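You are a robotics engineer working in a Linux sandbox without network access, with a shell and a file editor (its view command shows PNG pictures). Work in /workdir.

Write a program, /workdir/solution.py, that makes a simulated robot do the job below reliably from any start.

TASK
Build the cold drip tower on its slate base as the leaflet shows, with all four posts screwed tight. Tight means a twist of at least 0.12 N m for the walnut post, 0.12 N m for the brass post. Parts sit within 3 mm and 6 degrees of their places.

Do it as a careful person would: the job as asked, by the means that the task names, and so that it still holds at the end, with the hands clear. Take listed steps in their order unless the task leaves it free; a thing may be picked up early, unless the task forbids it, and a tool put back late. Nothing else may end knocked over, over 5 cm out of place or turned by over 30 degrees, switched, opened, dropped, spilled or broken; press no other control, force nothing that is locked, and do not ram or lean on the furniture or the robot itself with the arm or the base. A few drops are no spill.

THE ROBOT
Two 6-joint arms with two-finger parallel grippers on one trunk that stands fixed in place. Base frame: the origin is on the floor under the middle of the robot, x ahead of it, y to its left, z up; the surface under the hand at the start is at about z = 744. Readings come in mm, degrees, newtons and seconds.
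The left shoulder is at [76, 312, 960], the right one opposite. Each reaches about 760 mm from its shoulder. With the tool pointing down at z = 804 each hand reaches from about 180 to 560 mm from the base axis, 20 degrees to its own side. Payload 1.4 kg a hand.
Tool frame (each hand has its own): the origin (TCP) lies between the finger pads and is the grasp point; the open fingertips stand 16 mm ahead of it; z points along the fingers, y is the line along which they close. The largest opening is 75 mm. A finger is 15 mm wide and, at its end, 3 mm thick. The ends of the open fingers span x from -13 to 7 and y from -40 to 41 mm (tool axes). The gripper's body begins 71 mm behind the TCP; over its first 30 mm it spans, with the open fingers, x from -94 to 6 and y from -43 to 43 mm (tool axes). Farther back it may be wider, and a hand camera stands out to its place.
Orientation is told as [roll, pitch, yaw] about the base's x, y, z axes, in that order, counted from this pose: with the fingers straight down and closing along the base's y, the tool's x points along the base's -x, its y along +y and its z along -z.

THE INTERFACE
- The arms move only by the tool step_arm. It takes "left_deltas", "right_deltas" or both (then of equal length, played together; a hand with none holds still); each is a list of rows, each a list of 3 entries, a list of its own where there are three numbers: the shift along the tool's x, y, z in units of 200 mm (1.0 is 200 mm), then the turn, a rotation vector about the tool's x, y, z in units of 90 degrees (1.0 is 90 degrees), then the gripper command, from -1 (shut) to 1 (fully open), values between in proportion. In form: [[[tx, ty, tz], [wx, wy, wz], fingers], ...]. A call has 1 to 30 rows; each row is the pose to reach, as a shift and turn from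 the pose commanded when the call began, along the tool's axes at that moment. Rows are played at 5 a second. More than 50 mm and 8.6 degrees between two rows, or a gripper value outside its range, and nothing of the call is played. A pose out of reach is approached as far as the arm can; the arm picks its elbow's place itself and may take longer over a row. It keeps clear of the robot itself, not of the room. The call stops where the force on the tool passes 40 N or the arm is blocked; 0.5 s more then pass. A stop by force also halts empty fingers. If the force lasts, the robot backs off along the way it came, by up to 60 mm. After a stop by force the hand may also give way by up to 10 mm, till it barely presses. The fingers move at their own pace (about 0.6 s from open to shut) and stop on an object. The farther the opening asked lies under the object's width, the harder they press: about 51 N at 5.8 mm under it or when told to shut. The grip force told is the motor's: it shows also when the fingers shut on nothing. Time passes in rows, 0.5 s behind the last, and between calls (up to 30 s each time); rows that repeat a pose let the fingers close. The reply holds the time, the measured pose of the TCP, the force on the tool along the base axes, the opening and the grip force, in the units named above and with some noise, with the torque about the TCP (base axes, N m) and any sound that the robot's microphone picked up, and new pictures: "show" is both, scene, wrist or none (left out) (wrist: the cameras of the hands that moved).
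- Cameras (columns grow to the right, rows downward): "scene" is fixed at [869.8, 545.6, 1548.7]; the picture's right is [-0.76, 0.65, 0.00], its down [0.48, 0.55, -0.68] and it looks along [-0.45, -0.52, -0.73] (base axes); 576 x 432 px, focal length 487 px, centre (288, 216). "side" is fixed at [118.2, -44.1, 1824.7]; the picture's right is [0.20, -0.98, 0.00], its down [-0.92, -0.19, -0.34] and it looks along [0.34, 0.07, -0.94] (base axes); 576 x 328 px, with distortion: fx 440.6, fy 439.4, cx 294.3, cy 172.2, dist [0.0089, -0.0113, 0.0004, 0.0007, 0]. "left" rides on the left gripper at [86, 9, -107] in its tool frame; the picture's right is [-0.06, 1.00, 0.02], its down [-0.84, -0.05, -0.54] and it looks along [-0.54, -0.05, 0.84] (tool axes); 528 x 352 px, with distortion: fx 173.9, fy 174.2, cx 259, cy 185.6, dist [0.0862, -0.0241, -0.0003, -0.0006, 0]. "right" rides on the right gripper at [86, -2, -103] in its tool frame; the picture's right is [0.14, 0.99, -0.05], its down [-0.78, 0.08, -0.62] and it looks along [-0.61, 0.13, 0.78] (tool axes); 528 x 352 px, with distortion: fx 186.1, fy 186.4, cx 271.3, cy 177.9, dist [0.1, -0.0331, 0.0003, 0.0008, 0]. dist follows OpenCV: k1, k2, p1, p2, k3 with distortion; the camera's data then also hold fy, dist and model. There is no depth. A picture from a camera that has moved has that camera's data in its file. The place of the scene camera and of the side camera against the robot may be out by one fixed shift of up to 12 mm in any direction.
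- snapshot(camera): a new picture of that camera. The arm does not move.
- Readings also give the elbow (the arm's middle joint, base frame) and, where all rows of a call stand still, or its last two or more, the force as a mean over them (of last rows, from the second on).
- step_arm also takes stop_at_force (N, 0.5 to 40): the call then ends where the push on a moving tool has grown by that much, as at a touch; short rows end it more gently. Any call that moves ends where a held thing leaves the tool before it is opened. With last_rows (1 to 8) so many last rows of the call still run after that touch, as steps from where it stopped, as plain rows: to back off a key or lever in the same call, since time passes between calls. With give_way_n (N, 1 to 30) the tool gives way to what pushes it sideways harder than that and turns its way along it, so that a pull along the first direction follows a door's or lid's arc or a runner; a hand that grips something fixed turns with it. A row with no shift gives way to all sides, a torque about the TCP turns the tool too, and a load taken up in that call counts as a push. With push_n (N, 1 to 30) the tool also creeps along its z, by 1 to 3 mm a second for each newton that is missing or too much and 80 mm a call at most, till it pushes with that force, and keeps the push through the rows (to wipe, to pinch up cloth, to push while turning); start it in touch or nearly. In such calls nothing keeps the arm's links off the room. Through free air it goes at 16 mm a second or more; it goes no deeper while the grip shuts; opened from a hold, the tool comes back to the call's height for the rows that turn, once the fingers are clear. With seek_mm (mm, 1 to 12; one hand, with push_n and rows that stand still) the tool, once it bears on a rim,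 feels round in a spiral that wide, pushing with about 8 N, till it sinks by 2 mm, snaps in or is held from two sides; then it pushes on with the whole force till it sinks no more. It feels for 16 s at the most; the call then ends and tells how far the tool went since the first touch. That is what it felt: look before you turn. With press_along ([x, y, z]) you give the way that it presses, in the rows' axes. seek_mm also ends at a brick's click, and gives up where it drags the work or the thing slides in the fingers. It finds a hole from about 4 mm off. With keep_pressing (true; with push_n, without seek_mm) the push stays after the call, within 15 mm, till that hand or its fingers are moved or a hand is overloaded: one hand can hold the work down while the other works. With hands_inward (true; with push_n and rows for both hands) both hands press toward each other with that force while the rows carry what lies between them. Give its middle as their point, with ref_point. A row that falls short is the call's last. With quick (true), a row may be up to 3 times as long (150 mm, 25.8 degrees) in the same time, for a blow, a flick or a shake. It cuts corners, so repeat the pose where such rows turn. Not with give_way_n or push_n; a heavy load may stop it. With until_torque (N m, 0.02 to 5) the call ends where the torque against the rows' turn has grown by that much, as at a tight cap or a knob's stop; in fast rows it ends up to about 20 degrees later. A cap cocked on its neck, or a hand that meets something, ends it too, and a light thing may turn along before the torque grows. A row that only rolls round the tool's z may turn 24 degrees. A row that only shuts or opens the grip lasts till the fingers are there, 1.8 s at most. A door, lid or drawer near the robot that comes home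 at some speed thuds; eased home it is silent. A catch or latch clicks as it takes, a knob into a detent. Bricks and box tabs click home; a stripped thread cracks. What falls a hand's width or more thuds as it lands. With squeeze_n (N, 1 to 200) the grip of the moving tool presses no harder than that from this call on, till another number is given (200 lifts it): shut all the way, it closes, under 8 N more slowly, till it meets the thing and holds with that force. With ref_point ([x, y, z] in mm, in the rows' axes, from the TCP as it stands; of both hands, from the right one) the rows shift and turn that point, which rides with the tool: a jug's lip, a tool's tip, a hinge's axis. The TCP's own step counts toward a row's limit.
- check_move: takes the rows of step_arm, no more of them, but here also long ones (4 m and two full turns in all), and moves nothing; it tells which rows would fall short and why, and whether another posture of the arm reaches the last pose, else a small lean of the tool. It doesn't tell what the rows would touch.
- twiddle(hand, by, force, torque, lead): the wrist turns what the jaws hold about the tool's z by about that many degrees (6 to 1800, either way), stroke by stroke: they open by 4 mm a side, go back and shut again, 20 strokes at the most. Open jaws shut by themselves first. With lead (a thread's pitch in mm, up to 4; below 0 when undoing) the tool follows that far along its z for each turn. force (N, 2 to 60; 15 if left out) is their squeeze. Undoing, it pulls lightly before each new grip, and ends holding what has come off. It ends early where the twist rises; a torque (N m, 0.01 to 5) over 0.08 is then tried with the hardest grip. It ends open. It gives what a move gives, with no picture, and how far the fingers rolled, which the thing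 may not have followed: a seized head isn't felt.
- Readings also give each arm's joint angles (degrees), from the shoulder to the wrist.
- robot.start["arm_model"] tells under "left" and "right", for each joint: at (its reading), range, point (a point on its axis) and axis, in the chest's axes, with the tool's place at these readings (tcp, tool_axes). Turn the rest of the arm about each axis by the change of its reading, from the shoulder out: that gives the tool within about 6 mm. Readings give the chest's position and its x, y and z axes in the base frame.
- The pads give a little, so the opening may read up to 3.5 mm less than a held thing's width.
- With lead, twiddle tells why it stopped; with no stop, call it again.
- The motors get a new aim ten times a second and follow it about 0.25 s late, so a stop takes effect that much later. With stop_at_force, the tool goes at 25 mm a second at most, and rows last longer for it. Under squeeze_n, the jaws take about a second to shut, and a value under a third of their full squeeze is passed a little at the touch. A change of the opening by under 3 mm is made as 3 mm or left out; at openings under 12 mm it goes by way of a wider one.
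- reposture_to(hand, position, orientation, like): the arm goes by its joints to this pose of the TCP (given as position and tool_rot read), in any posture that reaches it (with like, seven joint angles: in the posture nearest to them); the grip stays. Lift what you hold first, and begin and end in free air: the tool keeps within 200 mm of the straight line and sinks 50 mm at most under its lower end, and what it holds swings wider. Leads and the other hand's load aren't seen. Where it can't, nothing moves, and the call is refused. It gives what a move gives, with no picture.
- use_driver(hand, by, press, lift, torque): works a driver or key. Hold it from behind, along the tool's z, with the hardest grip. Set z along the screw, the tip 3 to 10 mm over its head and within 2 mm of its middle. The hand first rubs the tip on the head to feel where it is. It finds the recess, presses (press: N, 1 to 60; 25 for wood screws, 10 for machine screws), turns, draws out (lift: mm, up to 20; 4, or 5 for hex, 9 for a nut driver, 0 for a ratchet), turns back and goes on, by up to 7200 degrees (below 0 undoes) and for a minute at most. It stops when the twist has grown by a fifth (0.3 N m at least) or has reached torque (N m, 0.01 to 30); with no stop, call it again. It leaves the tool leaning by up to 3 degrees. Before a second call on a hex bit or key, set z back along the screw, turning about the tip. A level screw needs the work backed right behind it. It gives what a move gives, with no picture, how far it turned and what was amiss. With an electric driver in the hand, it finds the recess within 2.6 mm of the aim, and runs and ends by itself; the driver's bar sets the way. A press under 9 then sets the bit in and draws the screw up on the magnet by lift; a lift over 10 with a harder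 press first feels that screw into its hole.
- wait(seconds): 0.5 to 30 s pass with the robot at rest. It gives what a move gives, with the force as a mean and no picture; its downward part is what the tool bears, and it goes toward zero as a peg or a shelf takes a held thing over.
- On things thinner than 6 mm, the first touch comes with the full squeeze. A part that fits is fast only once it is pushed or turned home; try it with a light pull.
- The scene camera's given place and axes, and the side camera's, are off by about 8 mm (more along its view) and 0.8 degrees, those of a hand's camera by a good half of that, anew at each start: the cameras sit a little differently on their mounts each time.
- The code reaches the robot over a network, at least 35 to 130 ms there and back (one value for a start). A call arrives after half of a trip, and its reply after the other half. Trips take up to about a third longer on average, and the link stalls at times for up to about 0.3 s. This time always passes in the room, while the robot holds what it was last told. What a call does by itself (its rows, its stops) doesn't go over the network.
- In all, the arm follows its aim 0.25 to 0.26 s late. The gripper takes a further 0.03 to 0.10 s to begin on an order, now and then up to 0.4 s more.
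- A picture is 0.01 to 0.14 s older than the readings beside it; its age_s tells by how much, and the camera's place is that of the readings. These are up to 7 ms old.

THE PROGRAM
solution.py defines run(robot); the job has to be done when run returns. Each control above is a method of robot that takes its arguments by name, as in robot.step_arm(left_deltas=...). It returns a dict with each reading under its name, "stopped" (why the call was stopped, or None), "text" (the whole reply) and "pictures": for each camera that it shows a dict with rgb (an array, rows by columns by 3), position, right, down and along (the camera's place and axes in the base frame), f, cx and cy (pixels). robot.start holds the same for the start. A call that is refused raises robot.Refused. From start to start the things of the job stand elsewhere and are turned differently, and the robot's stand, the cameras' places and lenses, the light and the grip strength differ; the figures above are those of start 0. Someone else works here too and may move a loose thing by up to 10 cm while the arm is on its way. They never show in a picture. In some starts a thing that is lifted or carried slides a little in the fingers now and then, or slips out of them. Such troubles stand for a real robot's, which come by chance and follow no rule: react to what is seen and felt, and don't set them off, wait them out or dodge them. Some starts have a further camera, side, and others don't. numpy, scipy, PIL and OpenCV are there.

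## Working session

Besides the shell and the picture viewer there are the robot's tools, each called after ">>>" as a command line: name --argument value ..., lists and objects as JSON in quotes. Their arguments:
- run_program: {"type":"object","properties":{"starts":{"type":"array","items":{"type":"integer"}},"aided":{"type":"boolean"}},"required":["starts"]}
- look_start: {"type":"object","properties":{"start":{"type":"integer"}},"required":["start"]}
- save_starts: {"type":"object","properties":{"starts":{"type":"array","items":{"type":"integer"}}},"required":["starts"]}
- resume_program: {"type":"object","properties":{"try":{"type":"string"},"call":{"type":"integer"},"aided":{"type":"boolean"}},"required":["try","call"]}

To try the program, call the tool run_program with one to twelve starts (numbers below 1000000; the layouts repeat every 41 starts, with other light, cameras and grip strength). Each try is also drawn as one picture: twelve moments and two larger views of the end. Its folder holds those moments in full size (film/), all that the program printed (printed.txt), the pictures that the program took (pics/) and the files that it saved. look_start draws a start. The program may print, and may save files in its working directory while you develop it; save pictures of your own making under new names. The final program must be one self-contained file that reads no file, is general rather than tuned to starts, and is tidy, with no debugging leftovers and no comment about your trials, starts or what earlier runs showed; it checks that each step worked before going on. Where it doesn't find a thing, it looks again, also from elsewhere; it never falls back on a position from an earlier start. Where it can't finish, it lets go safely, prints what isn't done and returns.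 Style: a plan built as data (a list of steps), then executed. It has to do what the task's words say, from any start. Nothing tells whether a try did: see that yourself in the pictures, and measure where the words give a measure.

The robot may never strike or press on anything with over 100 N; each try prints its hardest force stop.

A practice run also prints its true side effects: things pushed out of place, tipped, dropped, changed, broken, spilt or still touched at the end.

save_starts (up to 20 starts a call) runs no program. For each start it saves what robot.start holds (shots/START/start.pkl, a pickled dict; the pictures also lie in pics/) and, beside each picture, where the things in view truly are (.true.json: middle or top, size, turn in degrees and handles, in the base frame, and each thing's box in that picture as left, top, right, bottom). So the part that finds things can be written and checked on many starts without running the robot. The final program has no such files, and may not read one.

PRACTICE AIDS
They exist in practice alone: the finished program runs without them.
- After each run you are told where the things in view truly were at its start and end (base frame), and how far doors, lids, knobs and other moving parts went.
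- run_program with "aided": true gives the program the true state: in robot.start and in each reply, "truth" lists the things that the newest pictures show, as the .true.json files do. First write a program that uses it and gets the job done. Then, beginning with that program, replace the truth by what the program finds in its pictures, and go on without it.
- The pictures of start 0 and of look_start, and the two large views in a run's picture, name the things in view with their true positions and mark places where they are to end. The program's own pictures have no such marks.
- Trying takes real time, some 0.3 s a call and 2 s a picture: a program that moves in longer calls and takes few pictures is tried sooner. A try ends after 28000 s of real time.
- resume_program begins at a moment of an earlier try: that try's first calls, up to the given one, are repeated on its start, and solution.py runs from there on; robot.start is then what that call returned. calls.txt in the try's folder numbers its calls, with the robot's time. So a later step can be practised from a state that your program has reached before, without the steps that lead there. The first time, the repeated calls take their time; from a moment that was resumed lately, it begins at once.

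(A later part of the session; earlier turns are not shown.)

```bash
cd /workdir && ls -la . src dev tmp | head -120 && wc -l src/*.py && cat src/a_geometry.py src/b_shapes.py
```

```text
.:
total 132
drwxr-xr-x  9 agent agent  4096 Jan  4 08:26 .
drwxr-xr-x 22 root  root   4096 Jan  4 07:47 ..
drwxr-xr-x  2 agent agent  4096 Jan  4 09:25 dev
drwxr-xr-x  2 agent agent  4096 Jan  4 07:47 pics
drwxr-xr-x 29 agent agent  4096 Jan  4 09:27 runs
drwxr-xr-x 52 agent agent  4096 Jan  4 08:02 shots
-rw-r--r--  1 agent agent 90258 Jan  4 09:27 solution.py
drwxr-xr-x  2 agent agent  4096 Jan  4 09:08 src
drwxr-xr-x  3 agent agent  4096 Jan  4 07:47 start0
drwxr-xr-x  2 agent agent  4096 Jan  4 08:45 tmp

dev:
total 248
drwxr-xr-x 2 agent agent  4096 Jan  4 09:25 .
drwxr-xr-x 9 agent agent  4096 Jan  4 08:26 ..
-rw-r--r-- 1 agent agent   960 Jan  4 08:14 a3.py
-rw-r--r-- 1 agent agent  2817 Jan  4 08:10 boxpnp.py
-rw-r--r-- 1 agent agent   248 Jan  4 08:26 build.py
-rw-r--r-- 1 agent agent   593 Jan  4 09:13 calls.py
-rw-r--r-- 1 agent agent   224 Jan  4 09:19 ck.py
-rw-r--r-- 1 agent agent  2986 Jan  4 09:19 dlib.py
-rw-r--r-- 1 agent agent  1106 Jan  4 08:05 e1.py
-rw-r--r-- 1 agent agent  1402 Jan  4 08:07 e2.py
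-rw-r--r-- 1 agent agent  1291 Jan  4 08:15 e3.py
-rw-r--r-- 1 agent agent  2067 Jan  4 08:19 e4.py
-rw-r--r-- 1 agent agent   762 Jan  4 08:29 e5.py
-rw-r--r-- 1 agent agent  1470 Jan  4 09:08 fake.py
-rw-r--r-- 1 agent agent  3626 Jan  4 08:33 fitfinger.py
-rw-r--r-- 1 agent agent  3165 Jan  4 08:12 fitk.py
-rw-r--r-- 1 agent agent   549 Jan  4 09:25 mont.py
-rw-r--r-- 1 agent agent  3388 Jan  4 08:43 off.py
-rw-r--r-- 1 agent agent  1164 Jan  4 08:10 plot.py
-rw-r--r-- 1 agent agent  1169 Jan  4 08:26 rect.py
-rw-r--r-- 1 agent agent  2711 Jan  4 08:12 sba.py
-rw-r--r-- 1 agent agent 85911 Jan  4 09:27 sol.py
-rw-r--r-- 1 agent agent   435 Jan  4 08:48 sub.py
-rw-r--r-- 1 agent agent   681 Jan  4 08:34 t1.py
-rw-r--r-- 1 agent agent  1254 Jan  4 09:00 t10.py
-rw-r--r-- 1 agent agent  1722 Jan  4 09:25 t11.py
-rw-r--r-- 1 agent agent  1773 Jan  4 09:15 t12.py
-rw-r--r-- 1 agent agent   581 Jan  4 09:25 t13.py
-rw-r--r-- 1 agent agent   910 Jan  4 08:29 t2.py
-rw-r--r-- 1 agent agent   303 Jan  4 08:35 t3.py
-rw-r--r-- 1 agent agent   631 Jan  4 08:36 t4.py
-rw-r--r-- 1 agent agent  1013 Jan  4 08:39 t5.py
-rw-r--r-- 1 agent agent  1966 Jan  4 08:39 t6.py
-rw-r--r-- 1 agent agent   878 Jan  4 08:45 t7.py
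-rw-r--r-- 1 agent agent  1225 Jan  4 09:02 t8.py
-rw-r--r-- 1 agent agent  1168 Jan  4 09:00 t9.py
-rw-r--r-- 1 agent agent  1230 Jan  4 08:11 view.py
-rw-r--r-- 1 agent agent  2353 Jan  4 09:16 x1.py
-rw-r--r-- 1 agent agent  1357 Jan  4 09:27 x2.py
-rw-r--r-- 1 agent agent  1725 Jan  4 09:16 x3.py
-rw-r--r-- 1 agent agent  4865 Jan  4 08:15 xlib.py

src:
total 100
drwxr-xr-x 2 agent agent  4096 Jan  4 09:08 .
drwxr-xr-x 9 agent agent  4096 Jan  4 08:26 ..
-rw-r--r-- 1 agent agent  6381 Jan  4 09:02 a_geometry.py
-rw-r--r-- 1 agent agent 15826 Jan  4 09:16 b_shapes.py
-rw-r--r-- 1 agent agent 24424 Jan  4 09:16 c_vision.py
-rw-r--r-- 1 agent agent 16259 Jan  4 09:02 d_finding.py
-rw-r--r-- 1 agent agent  6333 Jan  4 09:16 e_motion.py
-rw-r--r-- 1 agent agent 11357 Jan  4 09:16 f_planning.py
-rw-r--r-- 1 agent agent  1910 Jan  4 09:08 g_plan.py
-rw-r--r-- 1 agent agent  3407 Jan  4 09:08 h_building.py

tmp:
total 4575576
drwxr-xr-x 2 agent agent      4096 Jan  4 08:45 .
drwxr-xr-x 9 agent agent      4096 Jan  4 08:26 ..
-rw-r--r-- 1 agent agent    771614 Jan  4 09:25 a.png
-rw-r--r-- 1 agent agent   1544554 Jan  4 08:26 b.png
-rw-r--r-- 1 agent agent  78513357 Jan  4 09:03 f010_start41.pkl
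-rw-r--r-- 1 agent agent  78510845 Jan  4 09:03 f010_start43.pkl
-rw-r--r-- 1 agent agent  78502733 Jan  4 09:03 f010_start47.pkl
-rw-r--r-- 1 agent agent  78502381 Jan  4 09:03 f010_start49.pkl
-rw-r--r-- 1 agent agent  78504461 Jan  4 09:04 f010_start52.pkl
-rw-r--r-- 1 agent agent  78507469 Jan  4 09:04 f010_start56.pkl
-rw-r--r-- 1 agent agent  78496758 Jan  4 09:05 f010_start58.pkl
-rw-r--r-- 1 agent agent  78512941 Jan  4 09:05 f010_start69.pkl
-rw-r--r-- 1 agent agent  78508653 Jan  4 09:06 f010_start72.pkl
-rw-r--r-- 1 agent agent  78500125 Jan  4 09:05 f010_start74.pkl
-rw-r--r-- 1 agent agent  78500365 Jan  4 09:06 f010_start76.pkl
-rw-r--r-- 1 agent agent  78491149 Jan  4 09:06 f010_start81.pkl
-rw-r--r-- 1 agent agent 189035963 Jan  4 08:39 k009_start82.pkl
-rw-r--r-- 1 agent agent  84026856 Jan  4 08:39 k010_start41.pkl
-rw-r--r-- 1 agent agent  83963408 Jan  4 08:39 k010_start43.pkl
-rw-r--r-- 1 agent agent  83525053 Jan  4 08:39 k010_start47.pkl
-rw-r--r-- 1 agent agent  84522056 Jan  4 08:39 k010_start49.pkl
-rw-r--r-- 1 agent agent  84143430 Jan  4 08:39 k010_start52.pkl
-rw-r--r-- 1 agent agent  84352619 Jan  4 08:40 k010_start56.pkl
-rw-r--r-- 1 agent agent  83769965 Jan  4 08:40 k010_start58.pkl
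-rw-r--r-- 1 agent agent  83880018 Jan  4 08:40 k010_start69.pkl
-rw-r--r-- 1 agent agent  85997236 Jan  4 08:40 k010_start72.pkl
-rw-r--r-- 1 agent agent  85417631 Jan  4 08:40 k010_start74.pkl
-rw-r--r-- 1 agent agent  84408493 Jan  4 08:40 k010_start76.pkl
-rw-r--r-- 1 agent agent  85314389 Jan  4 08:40 k010_start81.pkl
-rw-r--r-- 1 agent agent 170019594 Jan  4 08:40 kx.pkl
-rw-r--r-- 1 agent agent 167263656 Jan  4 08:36 l009_start82.pkl
-rw-r--r-- 1 agent agent  77949739 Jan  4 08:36 l010_start41.pkl
-rw-r--r-- 1 agent agent  77965457 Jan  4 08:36 l010_start43.pkl
-rw-r--r-- 1 agent agent  77965457 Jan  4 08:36 l010_start47.pkl
-rw-r--r-- 1 agent agent  77985475 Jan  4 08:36 l010_start49.pkl
-rw-r--r-- 1 agent agent  78033587 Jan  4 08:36 l010_start52.pkl
-rw-r--r-- 1 agent agent  77949739 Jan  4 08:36 l010_start56.pkl
-rw-r--r-- 1 agent agent  77937599 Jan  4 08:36 l010_start58.pkl
-rw-r--r-- 1 agent agent  77910487 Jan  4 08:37 l010_start69.pkl
-rw-r--r-- 1 agent agent  78017293 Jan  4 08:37 l010_start72.pkl
-rw-r--r-- 1 agent agent  77985902 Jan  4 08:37 l010_start74.pkl
-rw-r--r-- 1 agent agent  78017293 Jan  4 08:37 l010_start76.pkl
-rw-r--r-- 1 agent agent  78033587 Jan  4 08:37 l010_start81.pkl
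-rw-r--r-- 1 agent agent      1824 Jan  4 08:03 layout.py
-rw-r--r-- 1 agent agent    859171 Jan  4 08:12 sba_005_start1.pkl
-rw-r--r-- 1 agent agent    859171 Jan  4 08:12 sba_005_start14.pkl
-rw-r--r-- 1 agent agent    859171 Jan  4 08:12 sba_005_start4.pkl
  184 src/a_geometry.py
  296 src/b_shapes.py
  484 src/c_vision.py
  300 src/d_finding.py
  122 src/e_motion.py
  203 src/f_planning.py
   36 src/g_plan.py
   74 src/h_building.py
 1699 total
"""Builds the cold drip tower on its slate base.

The hand cameras calibrate the arms and locate the parts by fitting shape models
to edges. PLAN lists the leaflet's steps; each is carried out and then checked.
Lengths are in mm, angles in degrees, poses are 4 x 4 matrices in the base frame.
"""
from copy import copy
from dataclasses import dataclass
from itertools import combinations, product

import cv2
import numpy as np
from scipy.spatial import cKDTree
from scipy.spatial.transform import Rotation

# ---------------------------------------------------------------- geometry

RAD = np.pi / 180
EX, EY, EZ = np.eye(3)


class Failed(Exception):
    """An action did not have the result it was meant to have."""


def norm(v):
    return np.sqrt(np.sum(np.square(v), axis=-1))


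def unit(v):
    return v / np.maximum(norm(v), 1e-12)[..., None]


def shift(offset):
    offset = np.asarray(offset, float)
    pose = np.tile(np.eye(4), offset.shape[:-1] + (1, 1))
    pose[..., :3, 3] = offset
    return pose


def turn(axis, angle=1.0):
    vector = np.asarray(angle, float)[..., None] * axis * RAD
    pose = shift(np.zeros_like(vector))
    matrix = Rotation.from_rotvec(vector.reshape(-1, 3)).as_matrix()
    pose[..., :3, :3] = matrix.reshape(vector.shape + (3,))
    return pose


def inverse(pose):
    return np.linalg.inv(pose)


def attitude_of(pose):
    return shift(-pose[..., :3, 3]) @ pose


def rotated(pose, vectors):
    return np.asarray(vectors, float) @ np.swapaxes(pose[..., :3, :3], -1, -2)


def placed(pose, points):
    origin = pose[..., :3, 3]
    return rotated(pose, points) + (origin if np.ndim(points) == 1 else origin[..., None, :])


def raised(pose, height):
    return shift(np.multiply.outer(height, EZ)) @ pose


def twisted(pose, twist):
    """The pose shifted by twist[:3] and turned about its origin by twist[3:]."""
    result = turn(twist[..., 3:]) @ pose
    result[..., :3, 3] = pose[..., :3, 3] + twist[..., :3]
    return result


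def twist_between(start, end):
    angle = Rotation.from_matrix(end[:3, :3] @ start[:3, :3].T).as_rotvec() / RAD
    return np.r_[end[:3, 3] - start[:3, 3], angle]


def twist_transfer(source, target):
    """Matrix that restates a twist about one point as a twist about another."""
    matrix = np.eye(6)
    matrix[:3, 3:] = np.cross(np.eye(3), target - source).T * RAD
    return matrix


def lean(pose):
    return np.arccos(np.clip(pose[..., 2, 2], -1, 1)) / RAD


def heading(vector):
    return np.arctan2(vector[..., 1], vector[..., 0]) / RAD


def aligned(pose, direction):
    """The pose turned by the least angle that points its z along the direction."""
    axis = np.cross(pose[:3, 2], direction)
    angle = np.arctan2(norm(axis), pose[:3, 2] @ direction) / RAD
    return twisted(pose, np.r_[0, 0, 0, unit(axis) * angle])


# -------------------------------------------------------------- kinematics

SIDE = {"left": 1, "right": -1}
OTHER = {"left": "right", "right": "left"}
STANDS = {hand: shift((60, 300 * side, 960)) for hand, side in SIDE.items()}
JOINT_AXES = np.array([EZ, EY, EY, EY, EZ, EX])
LINKS = np.array([(0, 0, 0), (20, 0, 0), (0, 0, 264), (245, 0, 60), (74, 0, 0), (0, 0, 0)])
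FLANGE = shift((166.25, 0, -44)) @ turn(EY, 90)
JOINT_LOW = np.array([-140, -88, -74, -88, -88, -118])
JOINT_HIGH = np.array([140, 118, 85, 88, 88, 118])
FULL_OPENING = 75.0
LINK_MASSES = [(1, 1.3, (0, 0, 132)), (2, 1.0, (122, 0, 45)), (3, 0.45, (60, 0, 45)),
               (4, 0.4, (20, 0, 0)), (5, 0.7, (75, 0, -5))]


def link_frames(stand, joints):
    """Frames of the six links and of the tool."""
    frames = [stand]
    for k in range(6):
        frames.append(frames[-1] @ shift(LINKS[k]) @ turn(JOINT_AXES[k], joints[..., k]))
    return np.stack(frames[1:] + [frames[-1] @ FLANGE], axis=-3)


def forward(stand, joints):
    return link_frames(stand, joints)[..., 6, :, :]


def backward(stand, pose):
    """Joint angles for a tool pose; beyond reach the elbow ends outside its range."""
    wrist = inverse(stand) @ pose @ inverse(FLANGE)
    centre = wrist[..., :3, 3]
    swing = heading(centre)
    m = turn(EZ, -swing) @ wrist
    pitch = np.arctan2(-m[..., 2, 0], m[..., 0, 0])
    x = norm(centre[..., :2]) - LINKS[1, 0] - LINKS[4, 0] * np.cos(pitch)
    z = centre[..., 2] + LINKS[4, 0] * np.sin(pitch)
    upper, lower = norm(LINKS[2]), norm(LINKS[3])
    bend = np.arccos(np.clip((x * x + z * z - upper ** 2 - lower ** 2) / (2 * upper * lower), -1, 1))
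    lift = np.arctan2(x, z) - np.arctan2(lower * np.sin(bend), upper + lower * np.cos(bend))
    elbow = bend - np.arctan2(LINKS[3, 0], LINKS[3, 2])
    return np.stack([swing * RAD, lift, elbow, pitch - lift - elbow,
                     np.arcsin(np.clip(m[..., 1, 0], -1, 1)),
                     np.arctan2(-m[..., 1, 2], m[..., 1, 1])], axis=-1) / RAD


def joint_room(joints):
    return np.minimum(joints - JOINT_LOW, JOINT_HIGH - joints).min(axis=-1)


def jacobian(frames):
    """Twist of the tool for one degree at each joint."""
    axes = np.einsum("kij,kj->ki", frames[:6, :3, :3], JOINT_AXES)
    return np.r_[np.cross(axes, frames[6, :3, 3] - frames[:6, :3, 3]).T * RAD, axes.T]


def gravity_torques(joints):
    frames = link_frames(np.eye(4), joints)
    levers = np.cross(np.einsum("kij,kj->ki", frames[:6, :3, :3], JOINT_AXES), EZ)
    torques = np.zeros(6)
    for link, mass, centre in LINK_MASSES:
        moments = np.sum((placed(frames[link], centre) - frames[:6, :3, 3]) * levers, axis=1)
        torques[:link + 1] += 0.00981 * mass * moments[:link + 1]
    return torques


def read_pose(hand, reply):
    roll, pitch, yaw = reply[hand + "_tool_rot"]
    attitude = turn(EZ, yaw) @ turn(EY, pitch) @ turn(EX, roll) @ turn(EY, 180)
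    return shift(reply[hand + "_position"]) @ attitude


def read_joints(hand, reply):
    """The joint readings, sharpened by the finer reading of the tool's pose."""
    told, side = reply[hand + "_joint angles"], SIDE[hand]
    joints = np.array([-side * told[0], told[1], told[3] - 90, told[4],
                       side * (told[5] - 90), -side * told[6]])
    weights = np.repeat([0.3, 1.0], 3)
    frames = link_frames(STANDS[hand], joints)
    slope = jacobian(frames) * weights[:, None]
    miss = twist_between(frames[6], read_pose(hand, reply)) * weights
    return joints + np.linalg.solve(slope.T @ slope + np.eye(6), slope.T @ miss)
# ------------------------------------------------------------------ shapes

EDGE_STEP = 2.5
FACETS = 12


def prism(x, low, high):
    """Bounding planes of a cone's frustum between two (radius, height) pairs."""
    (r0, z0), (r1, z1) = low, high
    out, up = unit(np.array([z1 - z0, r0 - r1], float))
    a = np.arange(FACETS) * 2 * np.pi / FACETS
    sides = np.c_[out * np.cos(a), out * np.sin(a), np.full(FACETS, up),
                  -out * (0.966 * r0 + x * np.cos(a)) - up * z0]
    return np.r_[sides, [[0, 0, -1, z0], [0, 0, 1, -z1]]]


def block(low, high):
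    """Bounding planes of a box."""
    return np.resize(np.r_[np.c_[-np.eye(3), low], np.c_[np.eye(3), np.negative(high)]], (FACETS + 2, 4))


def depth_outside(solids, points):
    """How far each point lies outside each convex solid."""
    flat = solids.reshape(-1, 4).astype(np.float32)
    heights = flat[:, :3] @ points.reshape(-1, 3).T.astype(np.float32) + flat[:, 3:]
    depth = heights.reshape(len(solids), FACETS + 2, points.size // 3).max(axis=1)
    return depth.T.reshape(points.shape[:-1] + (len(solids),))


def hidden(solids, points, eye, slack=0.25):
    """Whether a solid lies between each point and the eye."""
    flat = solids.reshape(-1, 4).astype(np.float32)
    shape = (len(solids), FACETS + 2, points.size // 3)
    start = flat[:, :3] @ points.reshape(-1, 3).T.astype(np.float32) + flat[:, 3:] + slack
    rate = flat[:, :3] @ (eye - points).reshape(-1, 3).T.astype(np.float32)
    crossing = -start / np.where(rate == 0, 1e-9, rate)
    enter = np.where(rate < 0, crossing, 0).reshape(shape).max(axis=1, initial=0)
    leave = np.where(rate >= 0, crossing, 1).reshape(shape).min(axis=1, initial=1)
    return (enter < leave).any(axis=0).reshape(points.shape[:-1])


def outside(gaps):
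    """Signed distance from a box, given the gaps to it along its axes."""
    return norm(np.maximum(gaps, 0)) + np.minimum(gaps.max(axis=-1), 0)


def straight_edge(start, end, face, other_face):
    """Edge samples: point, tangent and the spans of the two faces that meet there."""
    start, end = np.array(start, float), np.array(end, float)
    count = max(1, int(norm(end - start) / EDGE_STEP) - 1)
    points = start + np.outer(np.arange(1, count + 1) / (count + 1), end - start)
    return np.stack(np.broadcast_arrays(points, unit(end - start), face, other_face), axis=1)


def round_edge(x, corner, before, after):
    count = max(8, int(2 * np.pi * corner[0] / EDGE_STEP))
    a = np.arange(count) * 2 * np.pi / count
    out = np.c_[np.cos(a), np.sin(a), 0 * a]
    point, face, other_face = (out * r + EZ * z for r, z in (corner, before, after))
    return np.stack([point + EX * x, np.cross(EZ, out), face - point, other_face - point], axis=1)


class Shape:
    """Edges, smooth flanks and solids of a part, with its foot at the origin."""

    def __init__(self, name, clear=False):
        self.name, self.clear = name, clear
        self.edges = np.zeros((0, 4, 3))
        self.tubes = np.zeros(0)
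        self.flanks = np.zeros((0, 5))
        self.solids = np.zeros((0, FACETS + 2, 4))
        self.sleeves = np.zeros((0, 5))
        self.box = self.mouth = None
        self.round = True
        self.paint = []

    def _add_edges(self, edges, tube=0.0):
        self.edges = np.r_[self.edges, edges]
        self.tubes = np.r_[self.tubes, np.full(len(edges), tube)]
        self.height = self.edges[:, 0, 2].max()
        self.radius = norm(self.edges[:, 0, :2]).max()

    def turned(self, *profile, at=(0,)):
        """Add a turned piece; its (radius, height) profile runs up the outside, then inward."""
        bore = profile[-1][0] or -np.inf
        for x in at:
            for before, corner, after in zip(((0, profile[0][1]),) + profile, profile, profile[1:]):
                self._add_edges(round_edge(x, corner, before, after))
            for (r0, z0), (r1, z1) in zip(profile, profile[1:]):
                if z1 > z0:
                    count = max(1, int((z1 - z0) / EDGE_STEP) - 1)
                    facing = unit(np.array([z1 - z0, r0 - r1], float))
                    self.flanks = np.r_[self.flanks, [
                        (x, r0 + t * (r1 - r0), z0 + t * (z1 - z0), *facing)
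                        for t in np.arange(1, count + 1) / (count + 1)]]
                    self.solids = np.r_[self.solids, [prism(x, (r0, z0), (r1, z1))]]
                    self.sleeves = np.r_[self.sleeves, [(x, min(bore, r0 - 2), max(r0, r1), z0, z1)]]
        return self

    def slab(self, length, width, height, holes=()):
        self.round, self.box = False, np.array([length, width, height]) / 2
        corners = np.array([(1, 1, 0), (-1, 1, 0), (-1, -1, 0), (1, -1, 0)]) * (length / 2, width / 2, 0)
        up = EZ * height
        for k in range(4):
            a, b, c = corners[k], corners[k - 1], corners[k - 2]
            self._add_edges(straight_edge(a, b, c - b, up))
            self._add_edges(straight_edge(a + up, b + up, c - b, -up))
            self._add_edges(straight_edge(b, b + up, a - b, c - b))
        for x, radius in holes:
            self._add_edges(round_edge(x, (radius, height), (radius + 9, height), (radius, 0)))
        self.solids = np.r_[self.solids, [block(corners[2], corners[0] + up)]]
        return self

    def dished(self, *profile):
        """Add the edges inside a hollow; the profile runs inward from its mouth."""
        self.mouth = profile[0][0]
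        for before, corner, after in zip(profile, profile[1:], profile[2:]):
            self._add_edges(round_edge(0, corner, before, after))
        return self

    def hoop(self, radius, height, tube):
        for side in (-1, 1):
            self._add_edges(round_edge(0, *[(radius, height)] * 3), side * tube)
        self.sleeves = np.r_[self.sleeves, [(0, radius - tube, radius + tube, height - tube, height + tube)]]
        return self

    def painted(self, colour, heights, radius=0.0, spots=None):
        """Note the colour that shows at these heights, on a circle or at the given spots."""
        if spots is None:
            spots = turn(EZ, np.arange(0, 360, 60 if radius else 360))[:, :2, 0] * radius
        self.paint.append((colour, np.array([(*spot, z) for spot in spots for z in heights], float)))
        return self

    def distance(self, points):
        x, inner, outer, low, high = self.sleeves.T
        r, z = np.hypot(points[..., :1] - x, points[..., 1:2]), points[..., 2:]
        gaps = np.stack([np.maximum(inner - r, r - outer), np.maximum(low - z, z - high)], axis=-1)
        nearest = outside(gaps).min(axis=-1, initial=np.inf)
        return nearest if self.round else np.minimum(nearest, outside(np.abs(points - self.box * EZ) - self.box))

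    def balls(self):
        """Small spheres (x, y, z, radius) spread over the part's surface."""
        x, r, z = self.flanks[:, :3].T
        rays = turn(EZ, np.arange(0, 360, 30))[:, None, :3, 0]
        points = np.r_[self.edges[:, 0], np.concatenate(rays * r[:, None] + np.c_[x, 0 * x, z])]
        chosen = np.unique(np.floor(points / (18, 18, 10)), axis=0, return_index=True)[1]
        return np.c_[points[chosen], np.ones(len(chosen))]

    def outline(self, eyes, stride=1):
        """Edge samples as seen from each eye, and which of them the part does not hide."""
        eyes = eyes[:, None]
        edges = np.tile(self.edges[::stride], (len(eyes), 1, 1, 1))
        if self.tubes.any():
            bulge = unit(np.cross(edges[:, :, 1], eyes - edges[:, :, 0])) * self.tubes[::stride, None]
            edges += bulge[:, :, None] * np.array([1, 0, -2, -2])[:, None]
        x, r, z, out, up = self.flanks[::stride].T
        relative = eyes - np.outer(x, EX)
        grazing = (r + up / out * (z - relative[..., 2])) / np.maximum(norm(relative[..., :2]), 1e-6)
        samples, exists = [edges], [np.ones(edges.shape[:2], bool)]
        for side in (-1, 1):
            a = heading(relative) * RAD + side * np.arccos(np.clip(grazing, -1, 1))
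            ray = np.stack([np.cos(a), np.sin(a), 0 * a], axis=-1)
            radial = ray * r[:, None]
            samples.append(np.stack([radial + np.outer(x, EX) + np.outer(z, EZ),
                                     np.outer(out, EZ) - ray * up[:, None], -2 * radial, -2 * radial], axis=2))
            exists.append(np.abs(grazing) < 0.95)
        samples = np.concatenate(samples, axis=1)
        points = samples[:, :, 0]
        seen = ~hidden(self.solids, points, eyes)
        if self.mouth:
            sight = eyes - points
            crossing = points + sight * (self.height - points[..., 2:]) / np.maximum(sight[..., 2:], 1e-3)
            seen |= norm(crossing[..., :2]) < self.mouth
        return samples, np.concatenate(exists, axis=1) & seen


BASE_TOP, WALNUT_TOP, BRASS_TOP, DECK_TOP = 19.6, 97.0, 100.0, 12.0
WALNUT_X, BRASS_X = 72.0, 50.0

# Brightness, redness and yellowness against the table's grey: the spread, then the usual shades.
COLOURS = {
    "table": [(0.16, 0.03, 0.04), (0, 0, 0)],
    "board": [(0.2, 0.06, 0.09), (0.1, 0.24, 0.39)],
    "slate": [(0.17, 0.04, 0.05), (-0.55, 0, -0.02)],
    "black": [(0.28, 0.06, 0.07), (-0.85, 0.04, 0.02)],
    "walnut": [(0.24, 0.09, 0.11), (-0.4, 0.35, 0.2)],
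    "turned walnut": [(0.3, 0.09, 0.17), (-1.05, 0.48, 0.48), (-0.6, 0.38, 0.28)],
    "cork": [(0.17, 0.06, 0.1), (0.06, 0.31, 0.44)],
    "glass": [(0.22, 0.1, 0.18), (0, 0.08, 0.15)],
    "amber": [(0.3, 0.17, 0.28), (-0.6, 0.55, 0.53)],
    "blue": [(0.25, 0.07, 0.14), (-0.48, -0.16, -0.17)],
    "white": [(0.14, 0.04, 0.05), (0.6, 0.05, 0.06), (0.33, 0.02, 0.06)],
    "steel": [(0.33, 0.05, 0.07), (0.5, 0.03, 0.03)],
    "red": [(0.28, 0.2, 0.14), (-0.15, 0.85, 0)],
    "brass": [(0.35, 0.12, 0.28), (0.1, 0.22, 0.9), (-0.35, 0.3, 1.05), (-0.85, 0.43, 1.55), (-1.3, 0.55, 2)],
    "beech": [(0.35, 0.12, 0.2), (-0.3, 0.45, 0.55)],
}

BOARD = (Shape("board").slab(270.5, 270.5, 10).painted("board", [10], spots=product((-120, -45, 45, 120), repeat=2))
         .painted("table", [0], spots=[(x, y) for a in (-152, 152) for b in (-90, 90) for x, y in ((a, b), (b, a))]))
BASE = (Shape("slate base").slab(190, 120, BASE_TOP).hoop(31.5, 21.6, 1.45)
        .turned((3.5, BASE_TOP), (3.5, 30.5), (0, 30.5), at=(-WALNUT_X, WALNUT_X))
        .painted("slate", [17], spots=product((-80, -40, 0, 40, 80), (-47, 47))))
LONG_DECK = (Shape("long deck").slab(170, 58, DECK_TOP, [(0, 19.2), (-WALNUT_X, 5.2), (WALNUT_X, 5.2)])
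             .turned((3.5, DECK_TOP), (3.5, 22.7), (0, 22.7), at=(-BRASS_X, BRASS_X))
             .painted("walnut", [9], spots=product((-75, -38, 38, 75), (-18, 18))))
SHORT_DECK = (Shape("short deck").slab(128, 58, DECK_TOP, [(0, 19.2), (-BRASS_X, 4.1), (BRASS_X, 4.1)])
              .painted("walnut", [9], spots=product((-55, -28, 28, 55), (-18, 18))))
COASTER = Shape("cork coaster").turned((28.4, 0), (28.5, 8.6), (0, 8.6)).painted("cork", [7], 20)
WALNUT_POST = (Shape("walnut post").turned((9.9, 0), (9.9, WALNUT_TOP), (4.7, WALNUT_TOP), (4.6, 107.5), (0, 107.5))
               .painted("turned walnut", [16, 48, 80]))
BRASS_POST = (Shape("brass post").turned((9, 0), (9, BRASS_TOP), (3.8, BRASS_TOP), (3.8, 123), (0, 123))
              .painted("brass", [16, 48, 80]))
SERVER = Shape("glass server", clear=True).turned((26.9, 0), (27.9, 69.5), (25.5, 69.5)).painted("glass", [24, 48])
RING = (Shape("seat ring").turned((18.5, 0), (19, 7.5), (23.9, 7.5), (23.9, 16), (14.8, 16), (14.8, 0))
        .painted("black", [12], 19.5))
AMBER_GLASS = (Shape("amber glass", clear=True).turned((13.6, 0), (14, 13.4), (27, 13.4), (27, 65.7), (24.5, 65.7))
               .painted("amber", [24, 48]))
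BLUE_GLASS = (Shape("blue glass", clear=True).turned((13.6, 0), (14, 13.4), (27, 13.4), (27, 79.7), (24.5, 79.7))
              .painted("blue", [24, 48]))
FILTER = (Shape("white filter").turned((22.3, 0), (22.8, 5.6), (2.5, 5.6), (2.5, 29.7), (6.9, 29.7), (6.7, 40), (0, 40))
          .painted("white", [4], 15))
SPREADER = (Shape("drip spreader").turned((23.2, 0), (23.5, 4.2), (27.7, 4.2), (28, 14.4), (24.8, 14.4), (24.8, 8))
            .dished((24.8, 14.4), (24.1, 5.5), (2.5, 2.5), (0, -4)).painted("steel", [8], 14))
NOZZLE = (Shape("drip nozzle").turned((5.8, 0), (6.6, 27), (11.6, 27), (11.6, 29.2), (2.3, 29.2), (2.3, 66.7),
                                      (7.5, 66.7), (7.3, 77.5), (0, 77.5))
          .painted("red", [72]).painted("brass", [16, 24]))
COVER = (Shape("walnut cover").turned((23.6, 0), (24, 4.5), (27.3, 4.5), (27.6, 12.9), (7.5, 12.9), (6.6, 25.5), (0, 25.5))
         .painted("walnut", [10], 19).painted("brass", [20]))
FINIAL = Shape("brass finial").turned((9, 0), (9.2, 19.2), (5, 25), (0, 25)).painted("brass", [8, 16])
HOLDER = Shape("wooden holder").turned((15.2, 0), (15.3, 26), (7.2, 26), (7.2, 0)).painted("beech", [16], 10)

# The three ridges of the finger on +y, from its root to its tip.
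FINGER_INNER = np.array([(5, 3, -52), (5, 0.5, -11.8), (5, 0, 16)])
FINGER_OUTER = np.array([(5.1, 24.2, -52), (5, 7.6, -11.8), (5, 2.7, 16)])
FINGER_BACK = np.array([(-54.5, 2.6, -38), (-18.7, 0.2, 1.2), (-5.2, 0.1, 16)])


def finger_edges(opening):
    """Edge samples of both fingers in the tool's frame."""
    edges = [straight_edge((4, -1, 16.5), (4, 3, 16.5), -9 * EZ, -9 * EZ)]
    for k in range(2):
        edges.append(straight_edge(*FINGER_OUTER[k:k + 2], -9 * EY, -9 * EY))
        edges.append(straight_edge(*FINGER_BACK[k:k + 2], 9 * EY, 9 * EY))
    edges = np.concatenate(edges)
    edges[:, 0, 1] += opening / 2
    return np.r_[edges, edges * (1, -1, 1)]


def gripper_hulls(opening):
    """Corner points of the convex pieces of the gripper that its own camera sees."""
    hulls = [np.array(list(product((-94, 8), (-48, 48), (-92, -53)))),
             np.array(list(product((-70, -14), (-30, 30), (-135, -92))))]
    for side in (1, -1):
        root = list(product((-94, 7), (3, 25), (-70, -50)))
        for corners in (np.r_[FINGER_INNER, FINGER_OUTER, FINGER_BACK, [(-72, 3, -55)]], root):
            hulls.append((corners + EY * opening / 2) * (1, side, 1))
    return hulls


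def ball_row(start, end, count):
    return np.linspace(start, end, count)


FINGER_BALLS = np.concatenate([
    ball_row((4, 1.4, 14, 2), (-4, 1.4, 14, 2), 3), ball_row((3.5, 2, 8.5, 2.6), (-9, 1.5, 8.5, 2.4), 4),
    ball_row((2.5, 2.6, 2, 3.3), (-15, 1.8, 2, 2.7), 4), ball_row((2, 3.3, -5.5, 4), (-21, 2.2, -5.5, 3.2), 4),
    ball_row((0.5, 4.5, -14, 5.2), (-28, 3, -14, 4), 4), ball_row((-1, 7, -24, 7), (-36, 4, -24, 5.5), 4),
    ball_row((-3, 10, -37, 9.5), (-46, 7, -37, 7.5), 4), ball_row((-6, 14, -56, 13), (-80, 12, -62, 13), 4)])
BODY_BALLS = np.concatenate(
    [ball_row((x, -33, -72, 17), (x, 33, -72, 17), 4) for x in (-9, -32, -56, -79)]
    + [ball_row((-44, 0, -105, 33), (-44, 0, -175, 33), 3), [(-80, 0, -100, 18)]])
ARM_BALLS = [(1, ball_row((0, 0, 90, 50), (0, 0, 264, 55), 3)),
             (2, ball_row((30, 0, 55, 48), (245, 0, 60, 42), 5)),
             (3, np.array([(35, 0, 0, 38), (74, 0, 62, 42), (35, 0, 50, 36)]))]


def hand_balls(opening, camera):
    """Spheres (x, y, z, radius) that cover the gripper and its camera, in the tool's frame."""
    finger = FINGER_BALLS + (0, opening / 2, 0, 0)
    housing = placed(camera, (0, 0, -12))
    bracket = ball_row((-10, 0, -122, 9), (*housing, 9), 7)
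    return np.r_[finger, finger * (1, -1, 1, 1), BODY_BALLS, bracket, [(*housing, 21)]]


HAND_BALL_COUNT = len(hand_balls(0, np.eye(4)))


def moved_balls(pose, balls):
    centres = placed(pose, balls[:, :3])
    return np.concatenate([centres, np.broadcast_to(balls[:, 3:], centres.shape[:-1] + (1,))], axis=-1)


def arm_balls(frames, tool_balls):
    return np.concatenate([moved_balls(frames[..., link, :, :], balls)
                           for link, balls in ARM_BALLS + [(6, tool_balls)]], axis=-2)
```

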